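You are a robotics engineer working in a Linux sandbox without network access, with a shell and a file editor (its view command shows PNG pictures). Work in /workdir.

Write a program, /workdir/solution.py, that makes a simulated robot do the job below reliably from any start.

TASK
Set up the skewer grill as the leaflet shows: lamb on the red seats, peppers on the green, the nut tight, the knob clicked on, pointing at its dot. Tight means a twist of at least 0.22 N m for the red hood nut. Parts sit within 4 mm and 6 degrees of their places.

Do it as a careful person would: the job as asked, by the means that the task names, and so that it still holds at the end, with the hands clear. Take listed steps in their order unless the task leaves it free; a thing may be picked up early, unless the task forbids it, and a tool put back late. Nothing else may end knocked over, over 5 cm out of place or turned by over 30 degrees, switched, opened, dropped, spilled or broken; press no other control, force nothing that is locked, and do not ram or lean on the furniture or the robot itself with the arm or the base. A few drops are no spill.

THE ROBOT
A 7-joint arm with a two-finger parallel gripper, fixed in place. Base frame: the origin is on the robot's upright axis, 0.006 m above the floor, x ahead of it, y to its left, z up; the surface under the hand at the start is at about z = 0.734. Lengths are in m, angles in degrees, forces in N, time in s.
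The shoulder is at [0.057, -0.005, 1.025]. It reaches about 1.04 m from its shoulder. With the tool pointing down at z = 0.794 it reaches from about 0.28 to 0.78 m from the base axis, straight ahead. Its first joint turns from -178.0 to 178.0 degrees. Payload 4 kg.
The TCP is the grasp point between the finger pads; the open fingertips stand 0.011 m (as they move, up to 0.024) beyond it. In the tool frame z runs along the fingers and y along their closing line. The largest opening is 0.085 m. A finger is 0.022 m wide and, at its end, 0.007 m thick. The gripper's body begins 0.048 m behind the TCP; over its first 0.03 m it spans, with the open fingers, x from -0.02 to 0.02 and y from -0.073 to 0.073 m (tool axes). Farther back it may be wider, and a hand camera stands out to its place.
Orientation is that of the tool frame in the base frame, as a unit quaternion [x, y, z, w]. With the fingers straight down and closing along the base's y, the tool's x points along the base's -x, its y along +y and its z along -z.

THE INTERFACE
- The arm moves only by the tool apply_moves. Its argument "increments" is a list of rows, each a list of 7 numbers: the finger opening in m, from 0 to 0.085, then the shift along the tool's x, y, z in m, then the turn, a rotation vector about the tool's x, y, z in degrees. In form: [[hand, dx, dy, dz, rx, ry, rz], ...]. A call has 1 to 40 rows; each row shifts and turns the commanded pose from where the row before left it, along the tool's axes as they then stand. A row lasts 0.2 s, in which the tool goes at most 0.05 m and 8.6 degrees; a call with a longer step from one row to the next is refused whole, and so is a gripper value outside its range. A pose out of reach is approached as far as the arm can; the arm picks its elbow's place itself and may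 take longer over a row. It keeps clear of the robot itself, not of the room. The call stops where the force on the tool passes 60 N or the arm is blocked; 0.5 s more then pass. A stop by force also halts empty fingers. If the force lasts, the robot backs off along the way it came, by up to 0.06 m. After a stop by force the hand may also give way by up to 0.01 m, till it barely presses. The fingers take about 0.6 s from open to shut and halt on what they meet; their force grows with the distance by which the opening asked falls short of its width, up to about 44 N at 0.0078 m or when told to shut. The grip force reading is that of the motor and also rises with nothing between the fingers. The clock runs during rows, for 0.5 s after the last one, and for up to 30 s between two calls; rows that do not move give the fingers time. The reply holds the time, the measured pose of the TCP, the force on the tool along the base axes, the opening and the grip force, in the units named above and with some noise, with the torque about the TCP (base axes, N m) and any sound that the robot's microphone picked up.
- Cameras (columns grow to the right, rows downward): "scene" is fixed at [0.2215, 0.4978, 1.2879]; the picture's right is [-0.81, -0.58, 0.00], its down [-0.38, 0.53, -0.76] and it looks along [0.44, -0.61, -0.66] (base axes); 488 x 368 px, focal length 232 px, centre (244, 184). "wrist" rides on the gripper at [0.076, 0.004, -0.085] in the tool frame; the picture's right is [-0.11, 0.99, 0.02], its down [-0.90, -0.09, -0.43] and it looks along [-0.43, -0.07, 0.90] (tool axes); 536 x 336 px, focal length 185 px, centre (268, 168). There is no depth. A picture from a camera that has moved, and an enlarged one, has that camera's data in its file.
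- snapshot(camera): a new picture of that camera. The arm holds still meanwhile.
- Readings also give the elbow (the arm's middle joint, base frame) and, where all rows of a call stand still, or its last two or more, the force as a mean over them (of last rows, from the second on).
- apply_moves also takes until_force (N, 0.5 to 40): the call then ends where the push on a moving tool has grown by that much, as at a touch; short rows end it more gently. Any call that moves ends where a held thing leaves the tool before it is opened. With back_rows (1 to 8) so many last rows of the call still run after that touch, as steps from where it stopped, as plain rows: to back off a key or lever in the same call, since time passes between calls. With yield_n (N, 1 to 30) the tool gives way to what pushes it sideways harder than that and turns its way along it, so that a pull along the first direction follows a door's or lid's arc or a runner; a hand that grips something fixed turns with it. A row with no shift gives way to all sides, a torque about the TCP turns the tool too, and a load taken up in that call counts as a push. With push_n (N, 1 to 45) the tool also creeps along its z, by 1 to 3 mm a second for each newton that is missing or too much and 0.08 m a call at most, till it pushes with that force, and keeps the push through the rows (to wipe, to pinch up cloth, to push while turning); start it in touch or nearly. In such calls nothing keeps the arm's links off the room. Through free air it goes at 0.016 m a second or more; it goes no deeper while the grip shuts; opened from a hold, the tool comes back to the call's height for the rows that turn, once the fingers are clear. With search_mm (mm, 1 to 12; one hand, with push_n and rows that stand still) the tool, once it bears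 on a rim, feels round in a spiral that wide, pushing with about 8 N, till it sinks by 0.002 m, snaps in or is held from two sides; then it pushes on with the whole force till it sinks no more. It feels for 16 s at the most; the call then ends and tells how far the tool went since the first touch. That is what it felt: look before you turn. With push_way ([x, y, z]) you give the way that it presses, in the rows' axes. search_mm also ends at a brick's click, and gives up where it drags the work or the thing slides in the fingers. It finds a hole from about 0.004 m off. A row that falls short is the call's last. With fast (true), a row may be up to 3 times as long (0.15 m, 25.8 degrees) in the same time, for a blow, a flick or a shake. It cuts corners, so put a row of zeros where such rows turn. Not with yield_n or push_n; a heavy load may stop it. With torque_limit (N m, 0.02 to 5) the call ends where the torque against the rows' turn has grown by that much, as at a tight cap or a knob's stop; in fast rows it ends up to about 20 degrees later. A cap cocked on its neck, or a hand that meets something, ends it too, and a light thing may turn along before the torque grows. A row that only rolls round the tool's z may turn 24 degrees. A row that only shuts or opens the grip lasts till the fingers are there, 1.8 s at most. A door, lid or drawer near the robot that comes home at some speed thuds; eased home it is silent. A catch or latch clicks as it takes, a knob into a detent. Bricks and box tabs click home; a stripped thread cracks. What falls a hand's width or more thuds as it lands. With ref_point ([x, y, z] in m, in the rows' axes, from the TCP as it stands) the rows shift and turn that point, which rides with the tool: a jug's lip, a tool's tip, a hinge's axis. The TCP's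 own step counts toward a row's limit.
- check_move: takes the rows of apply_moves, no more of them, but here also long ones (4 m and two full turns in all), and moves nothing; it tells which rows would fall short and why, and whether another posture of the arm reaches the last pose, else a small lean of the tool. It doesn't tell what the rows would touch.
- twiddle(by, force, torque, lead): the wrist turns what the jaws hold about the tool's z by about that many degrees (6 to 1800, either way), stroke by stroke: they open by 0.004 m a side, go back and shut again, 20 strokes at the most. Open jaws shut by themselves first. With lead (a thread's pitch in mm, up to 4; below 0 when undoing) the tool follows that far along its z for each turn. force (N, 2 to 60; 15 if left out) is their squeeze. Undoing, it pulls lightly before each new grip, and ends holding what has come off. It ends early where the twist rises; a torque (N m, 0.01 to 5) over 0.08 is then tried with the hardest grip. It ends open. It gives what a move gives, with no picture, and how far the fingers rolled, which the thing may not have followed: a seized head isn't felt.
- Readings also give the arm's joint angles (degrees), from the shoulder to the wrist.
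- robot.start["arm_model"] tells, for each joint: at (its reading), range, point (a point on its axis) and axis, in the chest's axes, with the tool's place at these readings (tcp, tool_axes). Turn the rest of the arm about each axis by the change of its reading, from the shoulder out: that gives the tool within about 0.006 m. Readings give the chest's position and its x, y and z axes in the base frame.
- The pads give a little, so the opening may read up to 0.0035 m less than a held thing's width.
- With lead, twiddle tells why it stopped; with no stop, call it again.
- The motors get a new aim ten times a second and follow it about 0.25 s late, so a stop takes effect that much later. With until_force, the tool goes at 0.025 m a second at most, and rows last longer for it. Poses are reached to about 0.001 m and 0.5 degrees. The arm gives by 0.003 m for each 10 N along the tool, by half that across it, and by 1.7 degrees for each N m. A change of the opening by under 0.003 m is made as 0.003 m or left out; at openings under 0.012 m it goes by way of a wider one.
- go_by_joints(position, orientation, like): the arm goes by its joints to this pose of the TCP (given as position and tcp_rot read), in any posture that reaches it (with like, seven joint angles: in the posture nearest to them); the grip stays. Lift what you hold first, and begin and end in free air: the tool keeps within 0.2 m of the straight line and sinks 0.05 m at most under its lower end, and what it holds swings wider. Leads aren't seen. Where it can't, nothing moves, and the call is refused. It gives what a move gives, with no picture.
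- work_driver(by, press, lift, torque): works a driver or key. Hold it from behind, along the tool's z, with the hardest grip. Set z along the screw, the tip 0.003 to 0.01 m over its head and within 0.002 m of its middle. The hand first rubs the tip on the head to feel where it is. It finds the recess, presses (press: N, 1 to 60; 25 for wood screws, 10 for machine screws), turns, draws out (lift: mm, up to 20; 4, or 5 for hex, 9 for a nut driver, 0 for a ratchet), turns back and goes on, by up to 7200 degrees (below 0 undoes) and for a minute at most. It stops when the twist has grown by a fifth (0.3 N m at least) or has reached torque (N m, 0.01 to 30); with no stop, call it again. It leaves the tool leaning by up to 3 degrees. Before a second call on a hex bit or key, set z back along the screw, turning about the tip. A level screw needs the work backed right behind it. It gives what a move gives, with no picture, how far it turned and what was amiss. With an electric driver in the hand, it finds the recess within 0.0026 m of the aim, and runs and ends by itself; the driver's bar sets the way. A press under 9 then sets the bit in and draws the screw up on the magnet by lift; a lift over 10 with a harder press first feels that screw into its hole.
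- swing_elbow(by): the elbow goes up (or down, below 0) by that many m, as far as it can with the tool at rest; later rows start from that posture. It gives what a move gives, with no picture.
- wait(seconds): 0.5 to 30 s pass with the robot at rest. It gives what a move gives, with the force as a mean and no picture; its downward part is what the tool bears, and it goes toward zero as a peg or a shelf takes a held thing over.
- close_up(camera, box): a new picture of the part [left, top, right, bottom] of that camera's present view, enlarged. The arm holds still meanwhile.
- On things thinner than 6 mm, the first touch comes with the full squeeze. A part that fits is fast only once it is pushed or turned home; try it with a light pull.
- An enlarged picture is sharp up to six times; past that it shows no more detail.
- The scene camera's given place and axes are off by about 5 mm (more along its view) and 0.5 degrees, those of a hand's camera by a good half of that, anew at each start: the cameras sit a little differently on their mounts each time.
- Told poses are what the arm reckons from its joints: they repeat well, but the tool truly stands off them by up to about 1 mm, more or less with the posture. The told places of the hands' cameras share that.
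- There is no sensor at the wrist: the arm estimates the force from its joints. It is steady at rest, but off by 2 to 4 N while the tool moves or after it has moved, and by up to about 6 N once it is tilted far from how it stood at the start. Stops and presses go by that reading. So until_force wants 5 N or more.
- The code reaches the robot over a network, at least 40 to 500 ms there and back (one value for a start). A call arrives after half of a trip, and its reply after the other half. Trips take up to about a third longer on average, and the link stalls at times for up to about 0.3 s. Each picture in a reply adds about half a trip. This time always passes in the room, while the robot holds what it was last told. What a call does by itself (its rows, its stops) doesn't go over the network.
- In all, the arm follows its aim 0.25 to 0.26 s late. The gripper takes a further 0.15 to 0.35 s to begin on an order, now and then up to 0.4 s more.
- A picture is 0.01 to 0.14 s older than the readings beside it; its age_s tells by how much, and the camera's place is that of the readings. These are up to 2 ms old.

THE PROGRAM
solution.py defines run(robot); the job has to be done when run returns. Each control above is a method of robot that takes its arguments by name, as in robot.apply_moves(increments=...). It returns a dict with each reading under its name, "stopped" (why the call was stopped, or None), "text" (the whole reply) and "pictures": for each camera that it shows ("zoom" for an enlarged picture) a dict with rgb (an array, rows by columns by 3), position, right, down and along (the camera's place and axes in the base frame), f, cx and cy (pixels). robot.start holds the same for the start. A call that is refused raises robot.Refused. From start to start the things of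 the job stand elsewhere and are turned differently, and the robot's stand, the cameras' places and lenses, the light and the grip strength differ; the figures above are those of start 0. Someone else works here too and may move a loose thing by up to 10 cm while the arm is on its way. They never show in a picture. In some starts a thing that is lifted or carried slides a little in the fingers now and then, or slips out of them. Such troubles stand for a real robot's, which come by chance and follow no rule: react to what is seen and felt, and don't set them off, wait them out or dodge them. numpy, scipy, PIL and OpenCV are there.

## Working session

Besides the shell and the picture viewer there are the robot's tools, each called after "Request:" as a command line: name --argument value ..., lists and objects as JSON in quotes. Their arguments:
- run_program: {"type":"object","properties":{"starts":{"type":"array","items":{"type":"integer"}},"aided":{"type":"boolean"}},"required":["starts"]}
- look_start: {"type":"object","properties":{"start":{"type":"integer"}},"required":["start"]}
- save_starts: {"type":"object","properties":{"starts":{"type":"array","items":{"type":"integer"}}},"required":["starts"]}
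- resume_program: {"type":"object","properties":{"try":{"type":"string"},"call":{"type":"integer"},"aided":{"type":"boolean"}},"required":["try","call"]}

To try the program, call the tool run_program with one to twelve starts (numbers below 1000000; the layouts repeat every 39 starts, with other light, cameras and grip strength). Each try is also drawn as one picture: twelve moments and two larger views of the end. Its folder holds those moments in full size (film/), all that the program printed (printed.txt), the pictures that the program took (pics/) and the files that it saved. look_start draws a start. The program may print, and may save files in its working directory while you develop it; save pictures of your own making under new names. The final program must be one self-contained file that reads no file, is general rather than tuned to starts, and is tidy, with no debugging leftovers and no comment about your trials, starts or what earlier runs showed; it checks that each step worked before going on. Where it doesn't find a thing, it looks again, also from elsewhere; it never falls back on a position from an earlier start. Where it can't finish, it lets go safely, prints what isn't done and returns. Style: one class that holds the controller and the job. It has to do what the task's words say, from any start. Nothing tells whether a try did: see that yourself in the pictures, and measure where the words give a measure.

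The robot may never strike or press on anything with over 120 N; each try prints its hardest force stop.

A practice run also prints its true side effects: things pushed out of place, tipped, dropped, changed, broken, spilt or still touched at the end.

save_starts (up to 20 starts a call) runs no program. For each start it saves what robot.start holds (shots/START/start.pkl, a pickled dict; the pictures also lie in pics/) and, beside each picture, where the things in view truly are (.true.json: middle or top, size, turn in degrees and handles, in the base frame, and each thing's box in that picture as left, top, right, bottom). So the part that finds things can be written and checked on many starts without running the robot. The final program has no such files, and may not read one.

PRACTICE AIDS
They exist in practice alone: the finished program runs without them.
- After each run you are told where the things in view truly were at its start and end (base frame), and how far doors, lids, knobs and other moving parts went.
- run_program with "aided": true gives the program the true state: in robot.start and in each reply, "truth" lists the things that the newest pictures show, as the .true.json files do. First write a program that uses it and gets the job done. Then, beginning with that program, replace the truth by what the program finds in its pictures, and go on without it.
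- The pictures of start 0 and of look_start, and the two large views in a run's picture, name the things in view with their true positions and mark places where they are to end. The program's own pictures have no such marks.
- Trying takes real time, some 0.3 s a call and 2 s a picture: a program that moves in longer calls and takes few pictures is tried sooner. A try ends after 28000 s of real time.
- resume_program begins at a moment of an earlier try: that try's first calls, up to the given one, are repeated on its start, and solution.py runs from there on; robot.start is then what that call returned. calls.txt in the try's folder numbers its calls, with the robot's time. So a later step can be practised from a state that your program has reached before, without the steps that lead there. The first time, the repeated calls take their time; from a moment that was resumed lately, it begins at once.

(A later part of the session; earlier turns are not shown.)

```bash
cd /workdir && cat src/60_survey.py src/65_plan.py
```

```text
    def sight_grill(self, view):
        """The grill as one picture shows it, or None."""
        seen = refine([view], refine([view], self.grill, (), (6, 6, 10, 0, 0, 3)))
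        if seen.score < 0.45:
            seen = refine([view], find_grill([view], self.grill.origin, 0.15, self.grill.scale))
        return seen if seen.score > 0.45 and trace(view, seen)[3].mean() > 0.35 else None

    def get_bearings(self):
        """Finds grill, leaflet and table in two pictures from high up, and gives these."""
        for bearing in (12, 40, -15, 25, 0):
            centre = 0.58 * direction(bearing) + TABLE_HEIGHT * Z
            self.grill, self.table, self.palette, self.fixed = None, None, None, []
            self.unknown = [box(centre + 0.3 * X, np.eye(3), (0.6, 1.5, 0.26))]
            view = self.look(ring(centre, 0.6), 1.4, 0, 15, 0.6, 0)
            seen = refine([view], find_grill([view], centre, 0.4, 1.0))
            if seen.score < 0.45:
                continue
            scale = (view.eye[2] - TABLE_HEIGHT) / (view.eye[2] - seen.origin[2])
            self.grill = thing(GRILL, view.eye + scale * (seen.origin - view.eye), seen.axes, scale)
            views = [view, self.look(corners(self.grill.origin + (0.26, 0, 0.1), 0.42), 1.2, 0, 40, 0.6, 0)]
            self.fixed = [find_leaflet(views, self.grill.origin)]
            self.table = find_table(views, self.fixed[0])
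            if self.fixed[0].score + self.table.score > 0.65:
                self.unknown = [self.table_top(), cylinder(self.grill.origin, Z, 0.11, 0, 0.22)]
                return views
        raise RuntimeError('the grill was not found')

    def table_top(self):
        """The room over the table that loose parts may take up."""
        return box(self.table.origin, self.table.axes, (0.47, 0.6, 0.17))

    def measure_grill(self, views):
        """Calibrates on the grill from these and further pictures; leaves out those from before it was moved."""
        sightings = [(view, seen) for view in views if (seen := self.sight_grill(view))]
        for _ in range(3):
            for stance in ((0, 35, 0.3, 0), (-90, 32, 0.34, 90), (90, 32, 0.34, -90), (0, 15, 0.42, 160)):
                view = self.look(ring(middle_of(self.grill), 0.13), 0.5, *stance)
                if seen := self.sight_grill(view):
                    sightings.append((view, seen))
                    self.grill = changed(seen, origin=np.append(seen.origin[:2], self.grill.origin[2]))
            while len(sightings) >= 5:
                errors, grill = calibrate(sightings, self.grill)
                if all(edge_score([corrected(view, errors)], grill) > 0.7 * seen.score for view, seen in sightings):
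                    self.errors, self.grill = errors, changed(grill, score=np.median([seen.score for _, seen in sightings]))
                    self.camera = corrected(self.camera, errors)
                    return corrected(sightings[-1][0], errors)
                del sightings[0]
        raise RuntimeError('the grill could not be measured')

    def pictures_of(self, points, grain, distance, stances=FROM_ALL_ROUND, roll=None):
        """Pictures from several sides, which differ a little from call to call."""
        twist = next(self.twists)
        return [self.look(points, grain, azimuth + twist, lean, distance, roll) for azimuth, lean in stances]

    def pictures_of_table(self):
        views = []
        for side in (0.27, -0.27):
            points = in_room(self.table, np.column_stack(grid((-0.45, 0.05), side + np.array((-0.36, 0.36)), 0.05)))
            roll = azimuth_of(self.table.axes[:, 0]) - azimuth_of(points.mean(0))
            views += self.pictures_of(points, 0.8, 0.56, FROM_THE_FRONT, roll)
        return views

    def pictures_of_rack(self):
        return self.pictures_of(ring(in_room(self.fixed[1], (0.01, 0, 0.05)), 0.25), 0.65, 0.42)

    def missing(self, kind):
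        return kind.count - sum(part.kind is kind for part in self.things() + [self.held] * bool(self.held))

    def remember(self, part, views):
        room = corners(middle_of(part), 0.04 + 1.5 * part.kind.size)
        self.loose.append(changed(part, views=[cropped(view, room) for view in best_views(views, room.mean(0))]))

    def forget(self, part):
        self.loose = [other for other in self.loose if other is not part]

    def detect(self, views, centre, radius):
        """Takes stock of a disc of the table and of the grill there: forgets what is gone, finds what is missing."""
        for part in [part for part in self.loose if norm((middle_of(part) - centre)[:2]) < radius]:
            self.forget(part)
            seen = refine(best_views(views, middle_of(part)), part, self.things())
            if seen.score > max(0.9 * part.kind.sure, 0.8 * part.score) and self.missing(part.kind) > 0:
                self.remember(seen, views)
        levels = [(np.append(centre[:2], self.grill.origin[2]), radius + 0.04)]
        if self.places and norm((centre - self.grill.origin)[:2]) < radius + 0.14:
            levels.append((in_room(self.grill, (0.02, 0, 0.034)), 0.13))
            levels += [(part.origin + 0.012 * Z, 0.08) for part in self.fitted() if part.kind is HOOD]
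        for level, kind in itertools.product(levels, PARTS):
            if self.missing(kind) > 0:
                for part in find_parts(views, kind, self.grill.scale, *level, self.things(), self.missing(kind)):
                    self.remember(part, views)
                    self.note('found', kind.name, middle_of(part), part.score, round(angle_between(part.axes[:, 2], Z))) if self.places else 0

    def survey(self):
        """Finds the grill and all parts, and calibrates the camera on the way."""
        views = self.get_bearings() + self.pictures_of_table()
        view = self.measure_grill(views)
        views = [changed(corrected(view, self.errors), fields={}) for view in views]
        leaflet = find_leaflet(views[:2], self.grill.origin)
        self.table = find_table(views, leaflet)
        self.fixed = [leaflet, find_board(views, self.grill.origin, self.grill.scale)]
        self.search_table(views[2:])
        if any(self.missing(kind) > 0 for kind in PARTS):
            self.search_table()
        self.flats = [part.origin for part in self.loose if part.kind in (CUP, HOOD) and part.axes[2, 2] > 0.998]
        colours = sample(view.colours, project(view, in_room(self.grill, GRILL.paint[:48, :3]))[0]).reshape(6, 8, -1)
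        redness = colours[..., RED].mean(1) - colours[..., GREEN].mean(1)
        steps = ([(CUP, seat + 40 * Z) for seat in SEATS], [(GUARD, 40.5 * Z)],
                 [(LAMB if red > np.median(redness) else PEPPER, seat + 44 * Z) for seat, red in zip(SEATS, redness)],
                 [(HOOD, 188 * Z)], [(NUT, 226.3 * Z)], [(KNOB, 127 * X + 30 * Z)])
        self.places = [Record(step=step, kind=kind, origin=origin * MM, done=False, fast=False)
                       for step, places in enumerate(steps) for kind, origin in places]

    def search(self, centre, radius):
        """Looks anew at a part of the table."""
        area = ring(np.append(centre[:2], self.grill.origin[2] + 0.04), radius + 0.06)
        self.unknown = [cylinder(area.mean(0), Z, radius + 0.06, -0.04, 0.12)]
        self.detect(self.pictures_of(area, 3 * radius, 0.27 + radius), centre, radius)
        self.unknown = []

    def search_table(self, views=None):
        """Looks at the whole table, and more closely at the rack, whose skewers hide what lies near it."""
        self.unknown = [self.table_top()]
        self.detect((views or self.pictures_of_table()) + self.pictures_of_rack(), in_room(self.table, -0.23 * X), 0.6)
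        self.unknown = []

    def sits(self, place, views):
        """Whether pictures show a part in its place."""
        target, others = self.target(place), self.things(place)
        part, spread, lean = target, leeway(place.kind, 1) * (1, 1, 1, 0.5, 0.5, 1), 5
        if place.kind in SKEWERS:
            part, spread, lean = pivoted(target, 0.01, size=0.13), (0.5, 0.5, 0.7, 2, 2, 0), 6.5
        seen = refine(views, part, others, spread)
        off, tilt = norm(seen.origin - target.origin), angle_between(seen.axes[:, 2], Z)
        self.note('sits', place.kind.name, seen.score, (seen.origin - target.origin) / MM, tilt)
        return seen.score > 0.35 and off < 3.5 * MM and tilt < lean

    def pinned(self, place):
        """Whether a fitted part is fastened, or held in its place by a later one."""
        return place.done and (place.fast or any(
            other.done and other.step > place.step and (other.kind is HOOD or norm((other.origin - place.origin)[:2]) < MM)
            for other in self.places))

    def inspect(self):
        """Looks at the grill from all sides: where it stands, and which parts sit in their places."""
        views = self.pictures_of(corners(in_room(self.grill, 0.11 * Z), 0.17), 0.45, 0.36)
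        grill, others = self.assembly()
        seen = refine(views, grill, others, (1.5, 1.5, 0, 0, 0, 1))
        if seen.score < 0.35:
            poses = [(axes, grill.scale * GRILL.middle) for axes in about(Z, np.arange(-40, 41, 5)) @ grill.axes]
            seen = best_of([seen] + [refine(views, rough, (), (4, 4, 0, 0, 0, 3)) for rough in
                                     by_edges(views, grill.kind, grill.scale, spread_over(grill.origin, 0.15, 0.1), poses, 5, 4)])
        self.note('inspect', seen.score, (seen.origin - grill.origin) / MM, rotation_vector(seen.axes @ grill.axes.T)[2])
        ensure(seen.score > 0.25, 'the grill was not found again')
        if norm(in_room(seen, 0.1 * np.eye(3)) - in_room(grill, 0.1 * np.eye(3))).max() > 1.5 * MM:
            self.grill = changed(self.grill, origin=seen.origin, axes=seen.axes)
        self.unknown = []
        step = self.next_step()
        for place in self.places:
            if place.step <= step and not self.pinned(place):
                place.done = self.sits(place, views)
        return views

    # ------------------------------------------------------------ planning

    def crowding(self, gap, stops, axes, but=None):
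        """For each path of the hand, the cost of coming near things; infinite where it would hit one."""
        solids = self.solids(but)
        floors, others = ([solid for solid in solids if wide == (not solid.round and solid.half[:2].min() > 0.1)]
                          for wide in (True, False))
        way = np.concatenate([np.linspace(a, b, int(norm(b - a).max() / 0.03) + 2)[1:]
                              for a, b in itertools.pairwise(stops)] + [stops[:1]])
        poses = way.reshape(-1, 3), np.tile(axes, (len(way), 1, 1))
        costs = 0
        for balls, group, least, ample in ((finger_balls(gap), floors, -2, 2), (finger_balls(gap), others, -4, 7),
                                           (self.body, solids, 3, 22)):
            gaps = clearance(balls, *poses, group, ample * MM).reshape(len(way), -1).min(0) / MM
            costs = costs + np.where(gaps > least, 14 * ramp(gaps, ample, least) ** 3, np.inf)
        return costs

    def plan_pick(self, part, grip, place=None):
        """The best way to take a loose part with a grip: stand-off, grip and lifted place."""
        hold, poses = holding(part, grip), [part]
        if part.kind is GUARD:
            poses.append(placed(GUARD, middle_of(part), part.axes @ about(X, 180), part.scale))
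        spins = about(Z, turns(24 if part.kind.round else 1))
        axes = np.concatenate([pose.axes @ about(Z, azimuth_of(pose.axes[2]) * part.kind.round) @ spins @ hold.axes.T
                               for pose in poses])
        positions = np.repeat([pose.origin for pose in poses], len(spins), 0) - axes @ hold.origin
        positions, axes = positions[axes[:, 2, 2] < -0.15], axes[axes[:, 2, 2] < -0.15]
        if not len(axes):
            return NO_PLAN
        up = part.axes[:, 2] if part.axes[2, 2] > 0.97 else Z
        stops = np.array([positions - 0.065 * axes[..., 2], positions, positions + 0.055 * up])
        costs = self.crowding(hold.width + 2 * FINGER_ROOM, stops, axes, place or part) + 3 * np.abs(axes[:, 2, 1]) + grip.cost
        return changed(self.best_posture(stops, axes, costs + self.ill_omen(positions, axes)), part=part, hold=hold)

    def ill_omen(self, positions, axes):
        """The cost of tool poses for being like ones that have failed."""
        return sum(5 * (norm(positions - position) < 0.02) * (axes[..., 1] @ tried[:, 1]) ** 8
                   * (axes[..., 2] @ tried[:, 2]) ** 8 for position, tried in self.failures)

    def plan_put(self, hold, target, rise, but=None):
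        """The best way to set a held part down as the target stands: hover, release and stand-off."""
        axes = target.axes @ about(Z, turns(24 if target.kind.round else 1)) @ hold.axes.T
        positions = target.origin - axes @ hold.origin
        stops = np.array([positions + rise * Z, positions, positions - 0.055 * axes[..., 2]])
        costs = self.crowding(hold.width + 8 * MM, stops, axes, but)
        return self.best_posture(stops, axes, costs + self.ill_omen(positions, axes))

    def plan_fit(self, hold, place):
        return self.plan_put(hold, self.target(place), (hold.kind.entry * hold.scale + 20) * MM)

    def free_spots(self, room):
        """Handy places on the table or the board that have this much room about them."""
        spots = in_room(self.table, np.column_stack(grid(np.arange(-0.36, 0, 0.03), np.arange(-0.48, 0.5, 0.03), 0)))
        plate = solids_of(self.fixed[1])[0]
        inside = np.min(plate.half[:2] - np.abs((spots - plate.centre) @ plate.axes[:, :2]), 1)
        spots = np.vstack([(spots + np.outer(inside > 0, 2 * plate.half[2] * Z))[np.abs(inside) > room / 2]] + self.flats)
        gaps = np.min([distance_to(solid, spots + 0.02 * Z) for solid in self.solids()
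                       if solid.round or solid.half[:2].min() < 0.1], 0)
        merits = (np.minimum(gaps, room) * 10 - np.abs(norm(spots[:, :2]) - 0.58) - 0.5 * norm(spots - self.position)
                  + 0.1 * (np.arange(len(spots))[::-1] < len(self.flats)))
        return spots[distinct(merits, spots, 0.08, 10)]

    def prospects(self, part):
        """For each grip, the cost of fitting a part so held to its farthest open place, or else of regripping it."""
        place = max((place for place in self.places if place.kind is part.kind),
                    key=lambda place: norm(self.target(place).origin) - place.done)
        options = []
        for grip in part.kind.grips:
            cost = self.plan_fit(holding(part, grip), place).cost if grip.final else np.inf
            options.append(Record(grip=grip, cost=cost, place=place) if np.isfinite(cost)
                           else Record(grip=grip, cost=REGRIP * (1 + self.setbacks), place=None))
        return place, options

    def best_pick(self, options, bound=np.inf):
        """Of several options (a part, a grip and the cost of what follows), the cheapest with its pick."""
        best = NO_PLAN
        for option in sorted(options, key=lambda option: option.cost + option.grip.cost):
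            if option.cost + option.grip.cost + 0.5 < min(best.cost, bound):
                pick = self.plan_pick(option.part, option.grip)
                best = cheapest([best, changed(pick, cost=option.cost + pick.cost, place=option.place)])
        return best

    def plan_park(self):
        """The best way to lay the held part down so that it can then be gripped better."""
        held, kind, best = self.held, self.held.kind, NO_PLAN
        options = [option for option in self.prospects(held)[1] if option.place]
        enough = 5 + min([option.cost + option.grip.cost for option in options], default=REGRIP)
        rests = [(round(lean / 90) * 90, height) for lean, height, _, _ in kind.rests if not 0 < lean < 60]
        for (lean, height), spot in itertools.product(rests, self.free_spots(0.04 + 1.4 * kind.size)):
            for heading in (0, 40, -40, 80, -80, 130, -130, 180) if lean == 90 or not kind.round else (0,):
                axes = about(Z, azimuth_of(-spot) + heading) @ about(Y, lean)
                if lean == 90:
                    axes = axes @ about(Z, -azimuth_of(held.axes[2]))
                part = placed(kind, spot + height * held.scale * MM * Z, axes, held.scale)
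                if best.cost < enough + lean / 15 or any(clash(part, other) > 4 * MM for other in self.things()):
                    continue
                plan = self.plan_put(held, part, 0.05)
                cost = plan.cost + lean / 15
                if cost < best.cost:
                    pick = self.best_pick([changed(option, part=part) for option in options], best.cost - cost)
                    best = cheapest([best, changed(plan, cost=cost + min(pick.cost, enough + REGRIP), part=part)])
        return best

    def burden(self, part):
        """The cost of what a part would drag along when it is lifted."""
        depths = [max(clash(changed(part, origin=part.origin + rise * Z), other) for rise in (0.012, 0.025, 0.04))
                  for other in self.loose if other is not part]
        return np.maximum(np.array(depths) / MM - 2, 0).sum()

    def plan_step(self, places):
        """Which part to take next and how, and its place; None for that where it must be regripped first."""
        options = []
        for kind in {place.kind.name: place.kind for place in places}.values():
            parts = [(part, self.burden(part)) for part in self.loose if part.kind is kind]
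            if parts:
                place, prospects = self.prospects(parts[0][0])
                nearness = -20 * norm(self.target(place).origin[:2])
                options += [changed(option, part=part, cost=option.cost + nearness + burden)
                            for option, (part, burden) in itertools.product(prospects, parts)]
        return required(self.best_pick(options), f'no {places[0].kind.name} can be gripped')
```

```bash
cd /workdir && cat src/40_fit.py src/45_search.py
```

```text
# ---------------------------------------------------------------- fitting shapes to pictures

def thing(kind, origin, axes, scale):
    return Record(kind=kind, origin=origin, axes=axes, scale=scale, score=0.0)


def in_room(part, points):
    return part.origin + part.scale * np.asarray(points) @ part.axes.T


def in_part(part, points):
    return (points - part.origin) @ part.axes / part.scale


def unhidden(view, points, others):
    """Whether points are behind none of the other things."""
    seen = np.ones(len(points), bool)
    for other in others:
        local, eye = in_part(other, points), in_part(other, view.eye)
        for piece in other.kind.shape:
            seen &= ~hidden_by(piece, local, eye, -2 * MM)
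    return seen


def trace(view, part, others=()):
    """A part's outline in a view: its points, their pixels and normals, and which are in sight."""
    points, tangents = outline(part.kind.shape, in_part(part, view.eye), part.kind.spacing)
    pixels, ahead = (project(view, in_room(part, p))[0] for p in (points, points + 1e-5 * tangents))
    seen = (sample(view.free, pixels) > 0.9) & unhidden(view, in_room(part, points), others)
    return points, pixels, unit(ahead - pixels)[:, ::-1] * [1, -1], seen


def doubled(normals):
    return np.stack([normals[..., 0] ** 2 - normals[..., 1] ** 2, 2 * normals[..., 0] * normals[..., 1]], -1)


def pixels_per_metre(view, point):
    return view.f / max(project(view, point)[1], 0.06)


def nearest_edges(view, pixels, normals, reach):
    """Along each normal, the offset (pixels) to the likeliest edge within reach, and its weight."""
    offsets = np.arange(-np.ceil(reach) - 1, np.ceil(reach) + 1.1, 0.5)
    field = sample(view.edges, pixels[:, None] + offsets[:, None] * normals[:, None])
    slope = np.sqrt(np.maximum(dot(field, doubled(normals)[:, None]) - 0.6 * norm(field), 0) / 0.4)
    left, here, right = slope[:, :-2], slope[:, 1:-1], slope[:, 2:]
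    merit = ((here > left) & (here >= right)) * here / (here + 3) * np.exp(-(offsets[1:-1] / reach) ** 2)
    best = np.arange(len(pixels)), merit.argmax(1)
    fine = 0.25 * (right - left)[best] / np.maximum((2 * here - left - right)[best], 1e-6)
    return offsets[1:-1][best[1]] + np.clip(fine, -0.5, 0.5), (merit[best] > 0) * here[best] ** 2 / (here[best] ** 2 + 3)


def edge_targets(views, part, reach, others):
    """For each view: outline points, normals, where along them the edges lie, and the tolerance."""
    targets = []
    for view in views:
        points, pixels, normals, seen = trace(view, part, others)
        points, pixels, normals = points[seen], pixels[seen], normals[seen]
        span = np.clip(reach * pixels_per_metre(view, part.origin), 1.5, 25)
        offsets, weights = nearest_edges(view, pixels, normals, span)
        targets.append(Record(view=view, points=points, normals=normals, weights=weights, span=span,
                              places=dot(pixels, normals) + offsets))
    return targets


def solve(targets, locate, spread, value):
    """Robust least squares for values, each about 'spread' from zero, that put outlines on edges."""
    def misses(trial):
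        return np.concatenate([(dot(locate(trial, t.view, t.points), t.normals) - t.places) * 3 / t.span
                               for t in targets] + [trial / spread])

    trust = np.concatenate([t.weights for t in targets])
    miss = misses(value)
    slopes = np.array([(misses(value + step) - miss) / step.sum() for step in np.diag(spread * 1e-4)]).T
    change = np.zeros(len(value))
    for _ in range(5):
        now = miss + slopes @ change
        weights = np.ones(len(miss))
        weights[:len(trust)] = trust / (1 + (now[:len(trust)] / 1.5) ** 2) ** 2
        weighted = slopes.T * weights
        change -= np.linalg.solve(weighted @ slopes, weighted @ now)
    return value + change


def edge_score(views, part, others=()):
    """The share of a part's outline that lies on edges; much of it out of sight counts against it."""
    total = count = 0
    for view in views:
        _, pixels, normals, seen = trace(view, part, others)
        span = max(0.7 * MM * pixels_per_metre(view, part.origin), 1.0)
        offsets, weights = nearest_edges(view, pixels[seen], normals[seen], 1.5 * span)
        total += np.sum(weights * np.exp(-0.5 * (offsets / span) ** 2))
        count += seen.sum() + 0.03 * len(seen)
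    return total / max(count, 1)


# ---------------------------------------------------------------- finding things

def middle_of(part):
    return in_room(part, part.kind.middle)


def placed(kind, middle, axes, scale):
    return thing(kind, middle - scale * axes @ kind.middle, axes, scale)


def pivoted(part, height, **traits):
    """A part that fits will turn about the point of its axis at this height."""
    return changed(part, kind=changed(part.kind, middle=height * Z, **traits))


def best_of(parts):
    return max(parts, key=lambda part: part.score)


def hull_balls(part):
    """Balls that fill a part."""
    rows = []
    for radius, low, high in np.array(part.kind.hull) * MM:
        size = min(radius, (high - low) / 2)
        outs = direction(np.linspace(0, 360, int(9 * (radius - size) / size) + 1, endpoint=False))
        rows += [ball_row(out + (low + size) * Z, out + (high - size) * Z, size) for out in outs * (radius - size)]
    balls = np.unique(np.vstack(rows).round(6), axis=0)
    return np.column_stack([in_room(part, balls[:, :3]), balls[:, 3] * part.scale])


def solids_of(part):
    size = MM * part.scale
    return ([cylinder(part.origin, part.axes[:, 2], *np.multiply(row, size)) for row in part.kind.hull]
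            + [box(in_room(part, np.add(low, high) * MM / 2), part.axes, np.subtract(high, low) * size / 2)
               for low, high in part.kind.blocks])


def within(view, points, border=0):
    pixels = project(view, points)[0]
    return np.all((pixels > border) & (pixels < np.array(view.free.shape[::-1]) - border), -1)


def distinct(scores, places, apart, count):
    """Indices of the best-scored places that lie apart from each other."""
    left, chosen = np.argsort(-scores), []
    while len(left) and len(chosen) < count:
        chosen.append(left[0])
        left = left[norm(places[left] - places[left[0]]) > apart]
    return np.array(chosen, int)


def thinned_outlines(views, part, others=(), most=80):
    """For each view, some outline points (from the part's middle) and their doubled normals."""
    outlines = []
    for view in views:
        points, _, normals, _ = trace(view, part)
        keep = np.flatnonzero(unhidden(view, in_room(part, points), others))
        keep = keep[np.linspace(0, len(keep) - 1, most * len(keep) // max(len(points), 1)).astype(int)]
        outlines.append((view, (points[keep] - part.kind.middle) * part.scale, doubled(normals[keep]) / most))
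    return outlines


def outline_scores(outlines, middles, axes, blur):
    """For each pose, how well outlines lie on the edges, these blurred by so many mm."""
    total = count = np.zeros(len(middles))
    for view, points, normals in outlines:
        pixels = project(view, middles[:, None] + points @ transposed(axes))[0]
        field = soft_edges(view, blur * MM * pixels_per_metre(view, middles[0]), pixels)
        total = total + np.einsum('ijk,jk->i', field, normals)
        count = count + sample(view.free, pixels) @ norm(normals)
    return total / (count + 0.4)


def paint_scores(views, kind, scale, middles, axes):
    """For each pose, the share of a kind's coloured spots that the pictures bear out."""
    points = middles[:, None] + scale * (kind.paint[:, :3] - kind.middle) @ transposed(axes)
    total, count = np.zeros((2, len(middles)))
    for view in views if len(kind.paint) else ():
        seen = np.flatnonzero(within(view, middles, -100))
        column, row = np.clip(np.rint(project(view, points[seen])[0]).astype(int).T, 0,
                              np.reshape(view.free.shape[::-1], (2, 1, 1)) - 1)
        facing = kind.paint[:, 3:6] @ apply(transposed(axes[seen]), unit(view.eye - middles[seen])).T
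        weights = ramp(facing, -0.3, 0) * view.free[row, column]
        total[seen] += np.sum(weights * view.colours[row, column, kind.paint[:, 6:].astype(int)], 0)
        count[seen] += weights.sum(0)
    return total / 255 / (count + 0.15 * len(kind.paint) + 0.01)


def stride(kind, spread):
    """How far (mm) the largest of these shifts and turns moves a kind's outline."""
    return max(spread[:3].max(), np.radians(spread[3:].max()) * kind.size / MM)


def climb(kind, merit, middles, axes, spread, rounds, basis=np.eye(3)):
    """Poses bettered by random steps; each round keeps so many and steps by that share of 'spread'."""
    random = np.random.default_rng(0)
    scores = merit(middles, axes, 1)
    for count, share in rounds:
        pointers = np.hstack([axes[..., 2], axes[..., 0] * (not kind.round)]) * kind.size
        best = distinct(scores, np.hstack([middles, pointers]), 1.5 * share * stride(kind, spread) * MM, count)
        steps = random.normal(size=(len(best), 1000 // len(best), 6)) * spread * share
        steps[:, 0] = 0
        middles = (middles[best, None] + steps[..., :3] @ basis.T * MM).reshape(-1, 3)
        turns, axis = steps[..., 3:] @ basis.T, axes[best, None, :, 2] * kind.round
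        axes = (rotation(turns - axis * dot(turns, axis)[..., None]) @ axes[best, None]).reshape(-1, 3, 3)
        scores = merit(middles, axes, share)
    best = scores.argmax()
    return middles[best], axes[best], scores[best]


def leeway(kind, shift):
    """Shifts (mm) and turns that move a kind's outline by about 'shift', as far as it is free to."""
    return np.repeat([shift, np.degrees(shift * MM / kind.size)], 3) * kind.freedom


def refine(views, part, others=(), spread=None, basis=np.eye(3)):
    """A part fitted to the pictures, by shifts (mm) and turns of about 'spread' along the basis."""
    if not views:
        return changed(part, score=0.0)
    kind, scale = part.kind, part.scale
    spread = leeway(kind, 3) if spread is None else np.array(spread)
    outlines = thinned_outlines(views, part, others, 120)

    def merit(middles, axes, share):
        strayed = np.hstack([(middles - middle_of(part)) @ basis / MM, rotation_vector(axes @ part.axes.T) @ basis])
        return (outline_scores(outlines, middles, axes, 0.7 * max(stride(kind, spread) * share, 1))
                + 0.5 * paint_scores(views, kind, scale, middles, axes) - 0.003 * norm(strayed / (spread + 0.01)) ** 2)

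    def posed(value):
        return placed(kind, middle + basis @ value[:3] * MM, rotation(basis @ value[3:]) @ axes, scale)

    middle, axes, _ = climb(kind, merit, middle_of(part)[None], part.axes[None], spread,
                            ((1, 1), (10, 0.7), (8, 0.5), (5, 0.35), (3, 0.2)), basis)
    value = np.zeros(6)
    for reach in (1.5, 1, 1):
        value = solve(edge_targets(views, posed(value), reach * MM, others),
                      lambda trial, view, points: project(view, in_room(posed(trial), points))[0],
                      np.maximum(spread / 10, 1e-3), value)
    return changed(posed(value), score=edge_score(views, posed(value), others))


def by_colour(views, kind, scale, middles, table, tries=12000):
    """The pose above the table, near one of the likely middles, that best bears out a kind's colours."""
    def merit(middles, axes, _):
        lowest = np.min(middles[:, 2:] + axes[:, 2] @ ends.T, 1)
        return paint_scores(views, kind, scale, middles, axes) - 20 * np.maximum(table - lowest, 0)

    ends = scale * (np.vstack([kind.paint[:, :3], np.zeros(3)]) - kind.middle)
    random = np.random.default_rng(0)
    axes = frame(random.normal(size=(tries, 3)) * random.choice([0.1, 9, 9], (tries, 1)) * kind.freedom[3] + Z)
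    middle, axes, score = climb(kind, merit, random.choice(middles, tries), axes @ about(Z, random.uniform(0, 360, tries)),
                                leeway(kind, max(4, 80 * kind.size)),
                                ((100, 1), (60, 1), (40, 0.8), (25, 0.7), (15, 0.5), (10, 0.4), (5, 0.3), (3, 0.2)))
    return changed(placed(kind, middle, axes, scale), score=score)


def blob_scores(views, points, colours, size):
    """How much each point looks like the middle of a patch of these colours and this size."""
    total = count = 0
    for view in views:
        mask, width = view.colours[..., colours].max(-1) * view.free / np.float32(255), size * view.f / view.distance
        blobs = cv2.GaussianBlur(mask, (0, 0), 0.2 * width) - 0.6 * cv2.blur(mask, (int(2.5 * width),) * 2)
        pixels = project(view, points)[0]
        total, count = total + sample(blobs, pixels), count + sample(view.free, pixels)
    return total / (count + 0.7)


def covered(view, parts):
    """A view in which the pixels of some parts tell nothing of colours any more."""
    mask, colours = np.zeros(view.free.shape, np.uint8), view.colours.copy()
    for part in parts:
        for radius, low, high in part.kind.hull:
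            rims = np.vstack([radius * direction(turns(18)) + z * Z for z in (low, high)])
            cv2.fillConvexPoly(mask, cv2.convexHull(np.int32(np.rint(project(view, in_room(part, rims * MM))[0]))), 1)
    colours[mask > 0] = 64
    return changed(view, colours=colours)


def by_edges(views, kind, scale, spots, poses, step, count, plane=(X, Y)):
    """The likeliest poses of a kind, searched in steps (mm) over squares whose middles are 'spots'."""
    shifts = np.column_stack(grid(*[(np.arange(SQUARE) - (SQUARE - 1) / 2) * step * MM] * 2)) @ np.array(plane)
    found = []
    for spot, (axes, offset) in itertools.product(spots, poses):
        middles, showing = spot + offset + shifts, best_views(views, spot + offset)
        outlines = thinned_outlines(showing, placed(kind, spot + offset, axes, scale))
        scores = (outline_scores(outlines, middles, axes, 0.6 * step)
                  + 0.5 * paint_scores(showing, kind, scale, middles, np.tile(axes, (len(middles), 1, 1))))
        found += [changed(placed(kind, middles[i], axes, scale), score=scores[i])
                  for i in distinct(scores, shifts, 0.03, 3)]
    return [found[i] for i in distinct(np.array([part.score for part in found]),
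                                       np.array([middle_of(part) for part in found]), 0.02, count)]


def best_views(views, point, count=4):
    showing = [view for view in views if sample(view.free, project(view, point)[0]) > 0.5]
    return sorted(showing, key=lambda view: norm(view.eye - point))[:count]


def spread_over(centre, radius, step, heights=0):
    """Points of a grid over a disc, at heights above it."""
    along = np.arange(-(radius // step), radius // step + 1) * step
    points = np.column_stack(grid(along, along, heights))
    return centre + points[norm(points[:, :2]) <= radius]


def clash(part, other):
    """How deep two things reach into each other, thin rods aside."""
    balls = hull_balls(part)
    balls = balls[balls[:, 3] > 4 * MM]
    return max(np.max(balls[:, 3] - distance_to(solid, balls[:, :3])) for solid in solids_of(other))


def chosen(candidates, known, count, least):
    """The best candidates, upright ones rather, that stand clear of each other and of the known things."""
    kept = []
    for part in sorted(candidates, key=lambda part: -part.score * (7 + part.axes[2, 2] * (part.kind not in SKEWERS))):
        if part.score > least and len(kept) < count and all(clash(part, other) < 12 * MM for other in known + kept):
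            kept.append(part)
    return kept


def likely_middles(views, kind, centre, radius, known):
    """Free places whose colours suit a kind, their scores, and the views without the known things."""
    points = spread_over(centre, radius, 0.008, np.arange(0.012, 0.02 + kind.middle[2] * 1.1, 0.008))
    views = [covered(view, [other for other in known if len(other.kind.paint)]) for view in views]
    scores = blob_scores(views, points, kind.colours, 0.03)
    points, scores = points[scores > 0.25], scores[scores > 0.25]
    free = np.all([distance_to(solid, points) > 3 * MM for other in known for solid in solids_of(other)], 0)
    return points[free], scores[free], views


def paint_score(views, part):
    return paint_scores(views, part.kind, part.scale, middle_of(part)[None], part.axes[None])[0]


def find_skewers(views, kind, scale, centre, radius, known, count):
    found = []
    for _ in range(count + 4):
        sure = chosen(found, known, count, kind.sure)
        if len(sure) == count:
            break
        middles, _, masked = likely_middles(views, kind, centre, radius, known + found)
        if not len(middles):
            break
        rough = by_colour(masked, kind, scale, middles, centre[2])
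        showing = best_views(views, middle_of(rough))
        part = best_of(refine(showing, rough, known + sure, leeway(kind, shift)) for shift in (2, 3, 5))
        found.append(changed(part, score=part.score * ramp(paint_score(views, part), 0.25, 0.5)))
    return chosen(found, known, count, 0.8 * kind.sure)


def find_parts(views, kind, scale, centre, radius, known, count):
    """Up to 'count' things of a kind that lie on a disc of the table, apart from the known things."""
    if kind in SKEWERS:
        return find_skewers(views, kind, scale, centre, radius, known, count)
    spots = spread_over(centre, radius + SQUARE * kind.step * MM / 2, SQUARE * kind.step * MM)
    if len(kind.paint):
        middles, scores, _ = likely_middles(views, kind, centre, radius, known)
        spots = middles[distinct(scores, middles, 0.03, 8)] * (X + Y) + centre * Z
    found = []
    for lean, height, azimuths, spins in kind.rests:
        sure = chosen(found, known, count, kind.sure)
        if len(sure) == count:
            break
        poses = [(about(Z, azimuth) @ about(Y, lean) @ about(Z, spin), (height + under) * MM * scale * Z)
                 for azimuth, spin, under in itertools.product(azimuths, spins, (5,) if lean else (0, 10))]
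        for part in by_edges(views, kind, scale, spots, poses, kind.step, count + 12):
            if all(clash(part, other) < 14 * MM for other in known + sure):
                showing = best_views(views, middle_of(part))
                part = refine(showing, refine(showing, part, known, leeway(kind, 4)), known)
                found.append(part)
    return chosen(found, known, count, 0.8 * kind.sure)


def find_grill(views, centre, radius, scale):
    """The likeliest pose of the grill by its coloured seats and dark control box."""
    points = spread_over(centre, radius, 0.01, GRILL.middle[2])
    spots = points[distinct(blob_scores(views, points, [RED_OR_GREEN], 0.3), points, 0.09, 6)]
    rough = best_of(by_colour(views, GRILL, scale, spread_over(spot, 0.06, 0.003), -np.inf) for spot in spots)
    axes = about(Z, turns(6)) @ rough.axes
    scores = paint_scores(views, GRILL, scale, np.tile(middle_of(rough), (6, 1)), axes)
    return changed(rough, axes=axes[scores.argmax()], score=scores.max())


def calibrate(sightings, grill):
    """The errors of camera and joints, and the grill, from pairs of a view and the grill as fitted to it alone."""
    def posed(value):
        return thing(GRILL, grill.origin + value[13:16] * MM, about(Z, value[16]) @ grill.axes, grill.scale + value[17])

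    targets = [edge_targets([view], seen, MM, ())[0] for view, seen in sightings]
    spread = np.array([3] * 3 + [0.3] * 3 + [0.1] * 7 + [30] * 3 + [10, 0.1]) / 3
    value = np.zeros(18)
    for slack in (100, 10, 3, 1, 1):
        value = solve([changed(target, span=target.span * slack) for target in targets],
                      lambda trial, view, points: project(corrected(view, trial[:13]), in_room(posed(trial), points))[0],
                      spread * slack, value)
    return value[:13], posed(value)


def find_board(views, centre, scale):
    points = spread_over(centre, 0.5, 0.01)
    spot = points[blob_scores(views, points, [WOOD], 0.28).argmax()]
    poses = [(axes, BOARD.middle * Z * scale) for axes in about(Z, turns(90))]
    showing = best_views(views, spot, 6)
    return best_of(refine(showing, refine(showing, part, (), leeway(BOARD, 6)))
                   for part in by_edges(views, BOARD, scale, [spot], poses, 9, 5))


def find_leaflet(views, centre):
    leaning = about(Z, np.arange(-48, 49, 6)) @ about(Y, LEAFLET.lean)
    rough = by_edges(views, LEAFLET, 1.0, spread_over(centre + 0.25 * X, 0.25, 0.16),
                     [(axes, axes @ LEAFLET.middle) for axes in leaning], 8, 6)
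    return best_of(refine(views, part, (), leeway(LEAFLET, 8)) for part in rough)


def find_table(views, leaflet):
    poses = [(axes, np.zeros(3)) for axes in about(Z, azimuth_of(leaflet.axes[:, 0]) + np.arange(-20, 20.1, 0.7))]
    return best_of(refine(views, part, (), leeway(TABLE, 8))
                   for part in by_edges(views, TABLE, 1.0, [leaflet.origin], poses, 9, 4))



def point_scores(view, skewer, points, axes):
    """For each pose of a skewer, how well a picture shows its rod tapering to an end at the point."""
    lines = ((0.6, 0.3), (2.3, 5.4), 0.6), ((2.5, 7), (2.5, 14), 0.4), ((2.5, -5), (2.5, 2), -0.3)
    across = unit(np.cross(axes[..., 2], view.eye - points))
    total = 0
    for (start, end, weight), side in itertools.product(lines, (-1, 1)):
        plane = np.stack([side * across, axes[..., 2]], 1) * MM * skewer.scale
        pixels = project(view, points[:, None] + np.linspace(start, end, 6) @ plane)[0]
        field = sample(view.edges, pixels)
        power = np.maximum(-dot(field, doubled(unit(pixels[:, -1:] - pixels[:, :1]))) - 0.8 * norm(field), 0) * 5
        total = total + weight / 2 * np.mean(np.sqrt(power) / (np.sqrt(power) + 2), 1)
    return total


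def sight_point(views, skewer):
    """A held skewer, turned about its handle until its point is where the pictures show it."""
    def poses(axes):
        return in_room(skewer, pivot) - skewer.scale * axes @ pivot, axes

    pivot, pitches = skewer.grip.height * Z, np.arange(-70, 41)
    points, axes = poses(about(Y, pitches) @ skewer.axes)
    colours = paint_scores(views, skewer.kind, skewer.scale, points + skewer.scale * axes @ skewer.kind.middle, axes)
    rough = pitches[np.argmax(colours + 0.2 * (pitches == 0))]
    pitch, roll = grid(np.arange(-14, 14, 0.2), np.arange(-3, 3, 0.1))
    points, axes = poses(about(Y, rough + pitch) @ about(np.cross(Y, skewer.axes[:, 2]), roll) @ skewer.axes)
    scores = np.mean([point_scores(view, skewer, points, axes) for view in views], 0)
    best = np.argmax(scores - 0.03 * np.log1p(pitch ** 2 / 4 + roll ** 2))
    return changed(skewer, origin=points[best], axes=axes[best], score=scores[best])


def evidence(view, part):
    """How many points of a fitted part's outline a view bears out."""
    return part.score * trace(view, part)[3].sum()


def sight_hold(view, held):
    """How a part sits in the fingers, where it may have slid or turned; all is in the tool frame."""
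    def merit(other):
        return other.score - 0.04 * (other is not kept) - norm(rotation_vector(other.axes @ kept.axes.T)) / 120

    part = pivoted(held, held.grip.height)
    play, plane = leeway(part.kind, 0.6) * (1, 0.6, 1, 0.3, 0.6, 0.3), (X, Z)
    pitches, spins = np.arange(-30, 31, 5), [0]
    if held.kind in SKEWERS:  # only the handle is fitted here, which tells little along the line of sight
        part, play, pitches = pivoted(held, held.grip.height, shape=held.kind.shape[-1:]), np.array([1, 0.5, 1, 0, 0, 0]), [0]
        plane = 0.6 * unit(np.cross(Y, in_room(held, 0.15 * Z) - view.eye)), 0.05 * Y
    elif not held.kind.round:
        play, spins = leeway(part.kind, 0.6), np.arange(-28, 29, 7)
    kept = refine([view], part, (), play)
    poses = [(about(Y, pitch) @ part.axes @ about(Z, spin), np.zeros(3)) for pitch in pitches for spin in spins]
    slid = [refine([view], rough, (), 2 * play)
            for rough in by_edges([view], part.kind, part.scale, [middle_of(part)], poses, 1.8, 3, plane)]
    part = max([kept] + [other for other in slid if evidence(view, other) > evidence(view, kept)], key=merit)
    return changed(held, origin=part.origin, axes=part.axes, score=part.score)
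```

```bash
cd /workdir && cat dv.sh mk.sh dev/go.py && ls dev && cat dev/spy.py 2>/dev/null | head -120; cat dev/rv.py dev/ed.py
```

```text
#!/bin/bash
# ./dv.sh tail.py [state]
cd /workdir; if [ -n "$2" ]; then echo "STATE='/workdir/$2'" > dev/_s.py; else echo "STATE=None" > dev/_s.py; fi; ./mk.sh dev/trace.py dev/_s.py $1
#!/bin/bash
cd /workdir; cat src/[0-9]*.py > main.py; cat main.py "$@" > solution.py; python3 -m py_compile solution.py

def run(robot):
    j,L=start_job(robot,STATE)
    try: j.run()
    except BaseException: traceback.print_exc(file=L)
    j.save(); j.note('END',[p.kind.name for p in j.open_places()],'cpu %.0f'%time.process_time(),'mem',__import__('resource').getrusage(0).ru_maxrss//1024)
    try:
        if j.places and not j.open_places():
            for az in (-90,0,90): j.look(corners(in_room(j.grill,.11*Z),.19),.45,az,62,.38)
    except BaseException: traceback.print_exc(file=L)
    L.close()
_s.py
cal.pkl
cal2.pkl
common.py
draw.py
ed.py
ends.py
go.py
holds.py
knobs.pkl
leaf.py
m2.py
m3.py
m4.py
m5.py
m6.py
m_grill.py
mkcal.py
rv.py
slips.py
survey.py
t_all.py
t_end.py
t_ik.py
t_k.py
t_nut.py
t_nut2.py
t_sk.py
t_tray.py
touches.py
trace.py
truth.py
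v1.py
v2.py
v3.py
v4.py
v5.py
v6.py
v7.py
x1.py
x2.py
# helpers to look at the views/states of a run
import sys; sys.path.insert(0,'/workdir')
exec(open('/workdir/main.py').read()); exec(open('/workdir/dev/trace.py').read())
import glob
def states(run): return sorted(glob.glob('/workdir/runs/%s/state*.pkl'%run))
def job(run,i=0):
    f=states(run)[i] if isinstance(i,int) else '/workdir/runs/%s/state%s.pkl'%(run,i)
    j=GrillJob.__new__(GrillJob); vars(j).update(Up(f).load()); j.note=print; vars(j).setdefault('stand',[cylinder(j.arm.point[0], Z, 0.06, -0.5, 0.2), box(Z - 0.54 * X, np.eye(3), (0.5, 0.5, 1)),box(j.arm.point[0] - 0.35 * Z, np.eye(3), (0.12, 0.2, 0.2))]); j.twists=itertools.cycle((0,35,-35)); return j
def views(run,j=None,n=None):
    vs=[read_view(f) for f in sorted(glob.glob('/workdir/runs/%s/view*.pkl'%run))[:n]]
    return [corrected(v,j.errors) for v in vs] if j else vs
def drawn(v,parts,z=1,others=()):
    im=np.uint8(np.clip(v.rgb,0,255))[...,::-1]; im=cv2.resize(im,None,fx=z,fy=z,interpolation=cv2.INTER_AREA if z<1 else cv2.INTER_CUBIC).copy()
    for part in parts:
        _,u,_,seen=trace(v,part,[o for o in others if o is not part])
        for x,y in np.rint((u[seen]+.5)*z-.5).astype(int):
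            if 0<=x<im.shape[1] and 0<=y<im.shape[0]: im[y,x]=(255,255,0)
    return im
def sheet(ims,cols,name):
    h=max(i.shape[0] for i in ims); w=max(i.shape[1] for i in ims); rows=-(-len(ims)//cols); S=np.zeros((rows*h,cols*w,3),np.uint8)
    for k,i in enumerate(ims): S[k//cols*h:k//cols*h+i.shape[0],k%cols*w:k%cols*w+i.shape[1]]=i
    cv2.imwrite('/workdir/v/%s.png'%name,S)
def save(j,f): Pk(open(f,'wb')).dump({k:v for k,v in vars(j).items() if k not in('robot','twists','note')})
def redetect(run):
    j=job(run,int(states(run)[0].endswith('0000.pkl'))); j.places=[]; vs=views(run,j,7); j.loose=[]; t=time.time(); j.detect(vs[1:],in_room(j.table,(-0.23,0,0)),0.6)
    print(run,'%.0fs'%(time.time()-t),' '.join('%s:%.2f/%.0f'%(p.kind.name[:3],p.score,angle_between(p.axes[:,2],Z)) for p in j.loose)); return j,vs
def fits(run,ns,name='a',cols=3,h=420):
    ims=[]
    for n in ns:
        fs=sorted(glob.glob('/workdir/runs/%s/fit%04d_*.pkl'%(run,n))); vs,p0,others,a,k,p=Up(fs[-1]).load(); v=vs[-1]
        im=drawn(v,[p],min(h/v.rgb.shape[0],536/v.rgb.shape[1]),others); cv2.putText(im,str(n),(4,16),0,.5,(0,255,255)); ims.append(im)
    sheet(ims,cols,name)
def sub(f,a,b):
    f='/workdir/src/'+[x for x in __import__('os').listdir('/workdir/src') if x.startswith(f)][0] if f[0].isdigit() else f
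    s=open(f).read(); assert s.count(a)==1,(f,a,s.count(a)); open(f,'w').write(s.replace(a,b))
def between(f,a,b,new):
    f='/workdir/src/'+[x for x in __import__('os').listdir('/workdir/src') if x.startswith(f)][0] if f[0].isdigit() else f
    s=open(f).read(); i=s.index(a); j=s.index(b,i) if b else len(s); open(f,'w').write(s[:i]+new+s[j:])
```

```bash
cd /workdir && ls runs | tail -14; ls runs/022_start63 | grep -v view | head -40; ./lg -a 780 900 022_start63 | cut -c1-220
```

```text
019_start0
020_start1
020_start11
021_start17
021_start20
021_start35
021_start8
021_start9
022_start40
022_start50
022_start59
022_start63
022_start67
022_start76
calls.txt
film
film.png
fit0006_0.pkl
fit0012_0.pkl
fit0012_1.pkl
fit0012_2.pkl
fit0012_3.pkl
fit0012_4.pkl
fit0012_5.pkl
fit0049_0.pkl
fit0049_1.pkl
fit0053_0.pkl
fit0053_1.pkl
fit0057_0.pkl
fit0057_1.pkl
fit0061_0.pkl
fit0061_1.pkl
fit0065_0.pkl
fit0065_1.pkl
fit0089_0.pkl
fit0089_1.pkl
fit0089_2.pkl
fit0089_3.pkl
fit0089_4.pkl
fit0089_5.pkl
fit0095_0.pkl
fit0095_1.pkl
fit0108_0.pkl
fit0116_0.pkl
fit0123_0.pkl
fit0123_1.pkl
fit0135_0.pkl
fit0143_0.pkl
fit0149_0.pkl
fit0149_1.pkl
fit0161_0.pkl
fit0169_0.pkl
fit0176_0.pkl
fit0176_1.pkl
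== 022_start63 1644/1370 refused 0
#780 rolled 1834.0
#784 sits nut 0.77 [0.45 -0.425 0.745] 1.01
#784 PLAN knob [0.697 0.283 0.741] -2.87 [0.127 0. 0.03] [-0.407 0. -0.914]
#791 pregrasp 0.73 0.75 [-0.037 0.134 0.001]
#798 hold 0.84 [-0.391 -0.099 0.441] [0.3 1.1 -0.2]
#804 hold 0.71 [0.88 -0.211 0.179] [-0.1 2.1 0.6]
#806 grill 0.32 509 [0.036 -0.217 0.]
call 809 apply_moves {'stopped': 'touch'} F [-0.1, 0.9, -1.0]
#809 height 8.81
call 810 apply_moves {'stopped': 'stopped in row 6: it sank and bears again, or is held from two sides; the commanded pose is now the measured one', 'the tool went since the first touch': [-0.0007, 0.0005, 0.00
call 811 apply_moves {'stopped': 'touch'} F [0.3, 0.9, 0.7]
#811 searched 1.6
call 814 apply_moves {'heard': 'snap'} F [-1.9, 0.1, 31.1]
#818 sits knob 0.76 [-0.681 0.555 -0.187] 2.04
#822 END [] cpu 150 mem 723
```

```bash
cd /workdir && cat dev/trace.py; ./tx 022_start63 807 817 | cut -c1-420
```

```text
# ---- development tail: logging, pictures and state
import pickle,time,traceback,os
np.set_printoptions(precision=3,suppress=True,linewidth=220,legacy='1.25')
def crop(v,parts,p,size=.1,px=200,others=()):
    z=px/(size*pixels_per_metre(v,p)); u=project(v,p)[0]; M=np.array([[z,0,px/2-z*u[0]],[0,z,px/2-z*u[1]]])
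    im=cv2.warpAffine(np.float32(v.rgb),M,(px,px),flags=cv2.INTER_CUBIC); im=np.uint8(np.clip(im*min(2.5,235/(np.percentile(im,98)+1)),0,255))[...,::-1].copy()
    for part in parts:
        _,u,_,seen=trace(v,part,[o for o in others if o is not part])
        for x,y in np.rint(u[seen]*z+M[:,2]).astype(int):
            if 0<=x<px and 0<=y<px: im[y,x]=(255,255,0)
    return im
KINDS={k.name:k for k in (GRILL,TABLE,LEAFLET,BOARD,CUP,GUARD,HOOD,LAMB,PEPPER,NUT,KNOB)}
class Pk(pickle.Pickler):
    def persistent_id(s,o):
        if type(o) is Record:
            if KINDS.get(getattr(o,'name',0)) is o: return ('kind',o.name)
            if hasattr(o,'file'): return ('view',o.file,o.eye,o.axes,o.middle,o.free.shape)
def read_view(f):
    v=pickle.load(open(f,'rb')); v.rgb=cv2.imdecode(v.rgb,1); v.free=cv2.imdecode(v.free,0); v.file=f; return changed(v,edges=edge_field(v.rgb,.9),colours=classify(v.rgb,v.palette),fields={})
class Up(pickle.Unpickler):
    def __init__(s,f): super().__init__(open(f,'rb')); s.dir=os.path.dirname(f); s.c={}
    def persistent_load(s,i):
        if i[0]=='kind': return KINDS[i[1]]
        f=os.path.join(s.dir,i[1])
        if f not in s.c: s.c[f]=read_view(f)
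        v=changed(s.c[f],eye=i[2],axes=i[3])
        if len(i)>4 and i[5]!=v.free.shape:
            x,y=np.rint(v.middle-i[4]).astype(int); h,w=i[5]
            v=changed(v,middle=i[4],fields={},**{n:getattr(v,n)[y:y+h,x:x+w].copy() for n in('rgb','edges','colours','free')})
        return v
class Spy:
    def __init__(s,robot,L): s.r=robot; s.n=0; s.L=L; s.start=robot.start; s.Refused=robot.Refused; s.T=open('texts.txt','w')
    def __getattr__(s,name):
        def f(**kw):
            s.n+=1
            try: r=getattr(s.r,name)(**kw)
            except s.Refused as e: s.n-=1; print('   REFUSED',s.n,name,e,kw.get('like') and np.round(kw['like']),file=s.L,flush=True); raise
            extra={k:v for k,v in r.items() if k not in('time_s','position','tcp_rot','force','torque','finger_gap','finger_force','joint angles','elbow','chest position','chest axes','text','pictures','truth') and v is not None and 'mean' not in k and 'allow' not in k and not k.startswith('stopped ')}
            if 'as much as was asked' in str(extra.get('stopped')): extra['stopped']='touch'
            if name!='close_up':
                print('#',s.n,name,{k:(v if k!='increments' else (len(v),np.round(v[0],4).tolist())) for k,v in kw.items() if k not in('like','orientation')},'\n',r['text'],file=s.T,flush=True)
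                if extra: print('   call',s.n,name,extra,'F',r.get('force'),file=s.L,flush=True)
            return r
        return f
def start_job(robot,state=None):
    L=open('log.txt','w'); t0=time.time(); spy=Spy(robot,L); J=GrillJob; G=globals(); last={}
    def note(s,*a): print('%.0f/%.0f #%d'%(time.time()-t0,s.reply['time_s'],spy.n),*[round(x,2) if isinstance(x,float) else x.round(1) if isinstance(x,np.ndarray) and np.abs(x).max()>1 else x for x in a],file=L,flush=True)
    def save(s): Pk(open('state%04d.pkl'%spy.n,'wb')).dump({k:v for k,v in vars(s).items() if k not in('robot','twists')}); s.note('state saved')
    J.note=note; J.save=save; shoot=J.shoot; ref=refine
    def shoot2(s,*a):
        v=shoot(s,*a); f='view%04d.pkl'%spy.n
        w=Record(**{k:x for k,x in vars(v).items() if k not in('tones','edges','fields','colours')}); w.palette=s.palette
        w.rgb=cv2.imencode('.png',np.uint8(np.clip(v.rgb+.5,0,255)))[1]; w.free=cv2.imencode('.png',np.uint8(v.free))[1]
        pickle.dump(w,open(f,'wb')); v.file=f; last['v']=v; last['i']=0; return v
    def refine2(views,part,others=(),*a,**k):
        p=ref(views,part,others,*a,**k)
        if views and views[-1] is last.get('v') and last['i']<6:
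            Pk(open('fit%04d_%d.pkl'%(spy.n,last['i']),'wb')).dump((views,changed(part,views=0),[changed(o,views=0) for o in others],a,k,changed(p,views=0))); last['i']+=1
        return p
    confirm=J.confirm
    def confirm2(s,place):
        if place.kind in SKEWERS and s.held: s.hand_view(); s.note('after')
        return confirm(s,place)
    J.confirm=confirm2
    J.shoot=shoot2; G['refine']=refine2
    if state:
        j=J.__new__(J); vars(j).update(Up(state).load()); j.robot=spy; j.twists=itertools.cycle((0,0,35,-35,-20)); spy.n=int(state[-8:-4])
        for p in j.places:
            vars(p).setdefault('fast',False)
        vars(j).setdefault('failures',[]); vars(j).setdefault('doubt',None); vars(j).setdefault('sounds',''); j.setbacks=0; j.arm.limits[1,0]=-6
    else: j=J(spy)
    return j,L
807 mv {(7, [0.0, 0.0009, -0.0, 0.0017, 0.0119, -0.2967, -0.0907]), 'until_force': 6} time_s: 1330.1 position: [0.4241, 0.0226, 0.8088] force: [0.0, 1.8, -1.0] torque: [-0.03, -0.01, -0.12] gap: 0.0324 force: 49.5 
808 wait {'seconds': 0.5} time_s: 1331.2 position: [0.4239, 0.0225, 0.8086] force: [-0.2, 1.7, -0.9] torque: [-0.03, -0.04, -0.12] gap: 0.0324 force: 49.0 
809 mv {(7, [0.0, 0.0008, -0.0, 0.0016, 0.0, 0.0, 0.0]), 'until_force': 6} time_s: 1333.4 position: [0.4239, 0.0232, 0.7987] force: [-0.1, 0.9, -1.0] torque: [0.1, 0.12, 0.02] gap: 0.0324 force: 49.5 stopped in row 7: the force on the tool changed by as much as was asked; the commanded pose now lies on the row's line, as far along as the tool got 
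810 mv {(6, [0.0, 0.0, 0.0, 0.0, 0.0, 0.0, 0.0]), 'push_n': 10, 'push_way': [0.4605435326357559, -0.0028341961044726746, 0.8876325939710751], 'search_mm': 4} time_s: 1341.8 position: [0.4235, 0.0238, 0.7915] force: [0.3, 0.8, 1.1] torque: [0.03, 0.2, 0.03] gap: 0.0324 force: 49.1 the tool went since the first touch: [-0.0007, 0.0005, 0.0002] stopped in row 6: it sank and bears again, or is held from two sides; the co
811 mv {(5, [0.0, 0.0008, 0.0, 0.0015, -0.2139, -0.004, 0.0228]), 'until_force': 6} time_s: 1342.9 position: [0.4234, 0.0241, 0.7915] force: [0.3, 0.9, 0.7] torque: [0.05, 0.15, 0.01] gap: 0.0324 force: 48.5 stopped in row 3: the force on the tool changed by as much as was asked; the commanded pose now lies on the row's line, as far along as the tool got 
812 mv {(6, [0.0, 0.0, 0.0, 0.0, 0.0, 0.0, 0.0]), 'push_n': 14, 'push_way': [0.45619070762715885, 0.01811630725999355, 0.8896976102507491]} time_s: 1344.7 position: [0.4236, 0.0243, 0.7911] force: [0.2, 0.1, 12.4] torque: [-0.04, 0.13, 0.01] gap: 0.0324 force: 48.7 
813 mv {(6, [0.0, 0.0, 0.0, 0.0, 0.0, 0.0, 0.0]), 'push_n': 22, 'push_way': [0.45948633981690734, 0.016180428869912514, 0.8880374413521356]} time_s: 1346.5 position: [0.4236, 0.0242, 0.7907] force: [-0.5, -0.2, 20.0] torque: [0.01, 0.07, -0.01] gap: 0.0324 force: 48.7 
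814 mv {(6, [0.0, 0.0, 0.0, 0.0, 0.0, 0.0, 0.0]), 'push_n': 32, 'push_way': [0.4652323290393065, 0.017326560142289678, 0.8850190225810394]} time_s: 1348.4 position: [0.4238, 0.0239, 0.7894] force: [-1.9, 0.1, 31.1] torque: [-0.02, 0.1, -0.01] gap: 0.0324 force: 48.6 heard: snap 
815 mv {(1, [0.0414, 0.0, 0.0, 0.0, 0.0, 0.0, 0.0])} time_s: 1350.4 position: [0.4238, 0.0239, 0.7893] force: [-0.5, 1.8, -0.5] torque: [-0.2, 0.03, -0.09] gap: 0.0421 force: 0.0 
816 mv {(5, [0.0414, 0.0, -0.0, -0.011, 0.0, 0.0, 0.0])} time_s: 1352.0 position: [0.4078, 0.0039, 0.8276] force: [0.6, 0.9, -2.6] torque: [0.12, 0.15, -0.05] gap: 0.0421 force: 0.0 
817 wait {'seconds': 0.5} time_s: 1353.2 position: [0.4076, 0.0042, 0.827] force: [1.1, 0.9, -2.7] torque: [0.14, 0.21, -0.04] gap: 0.0421 force: 0.1 
```

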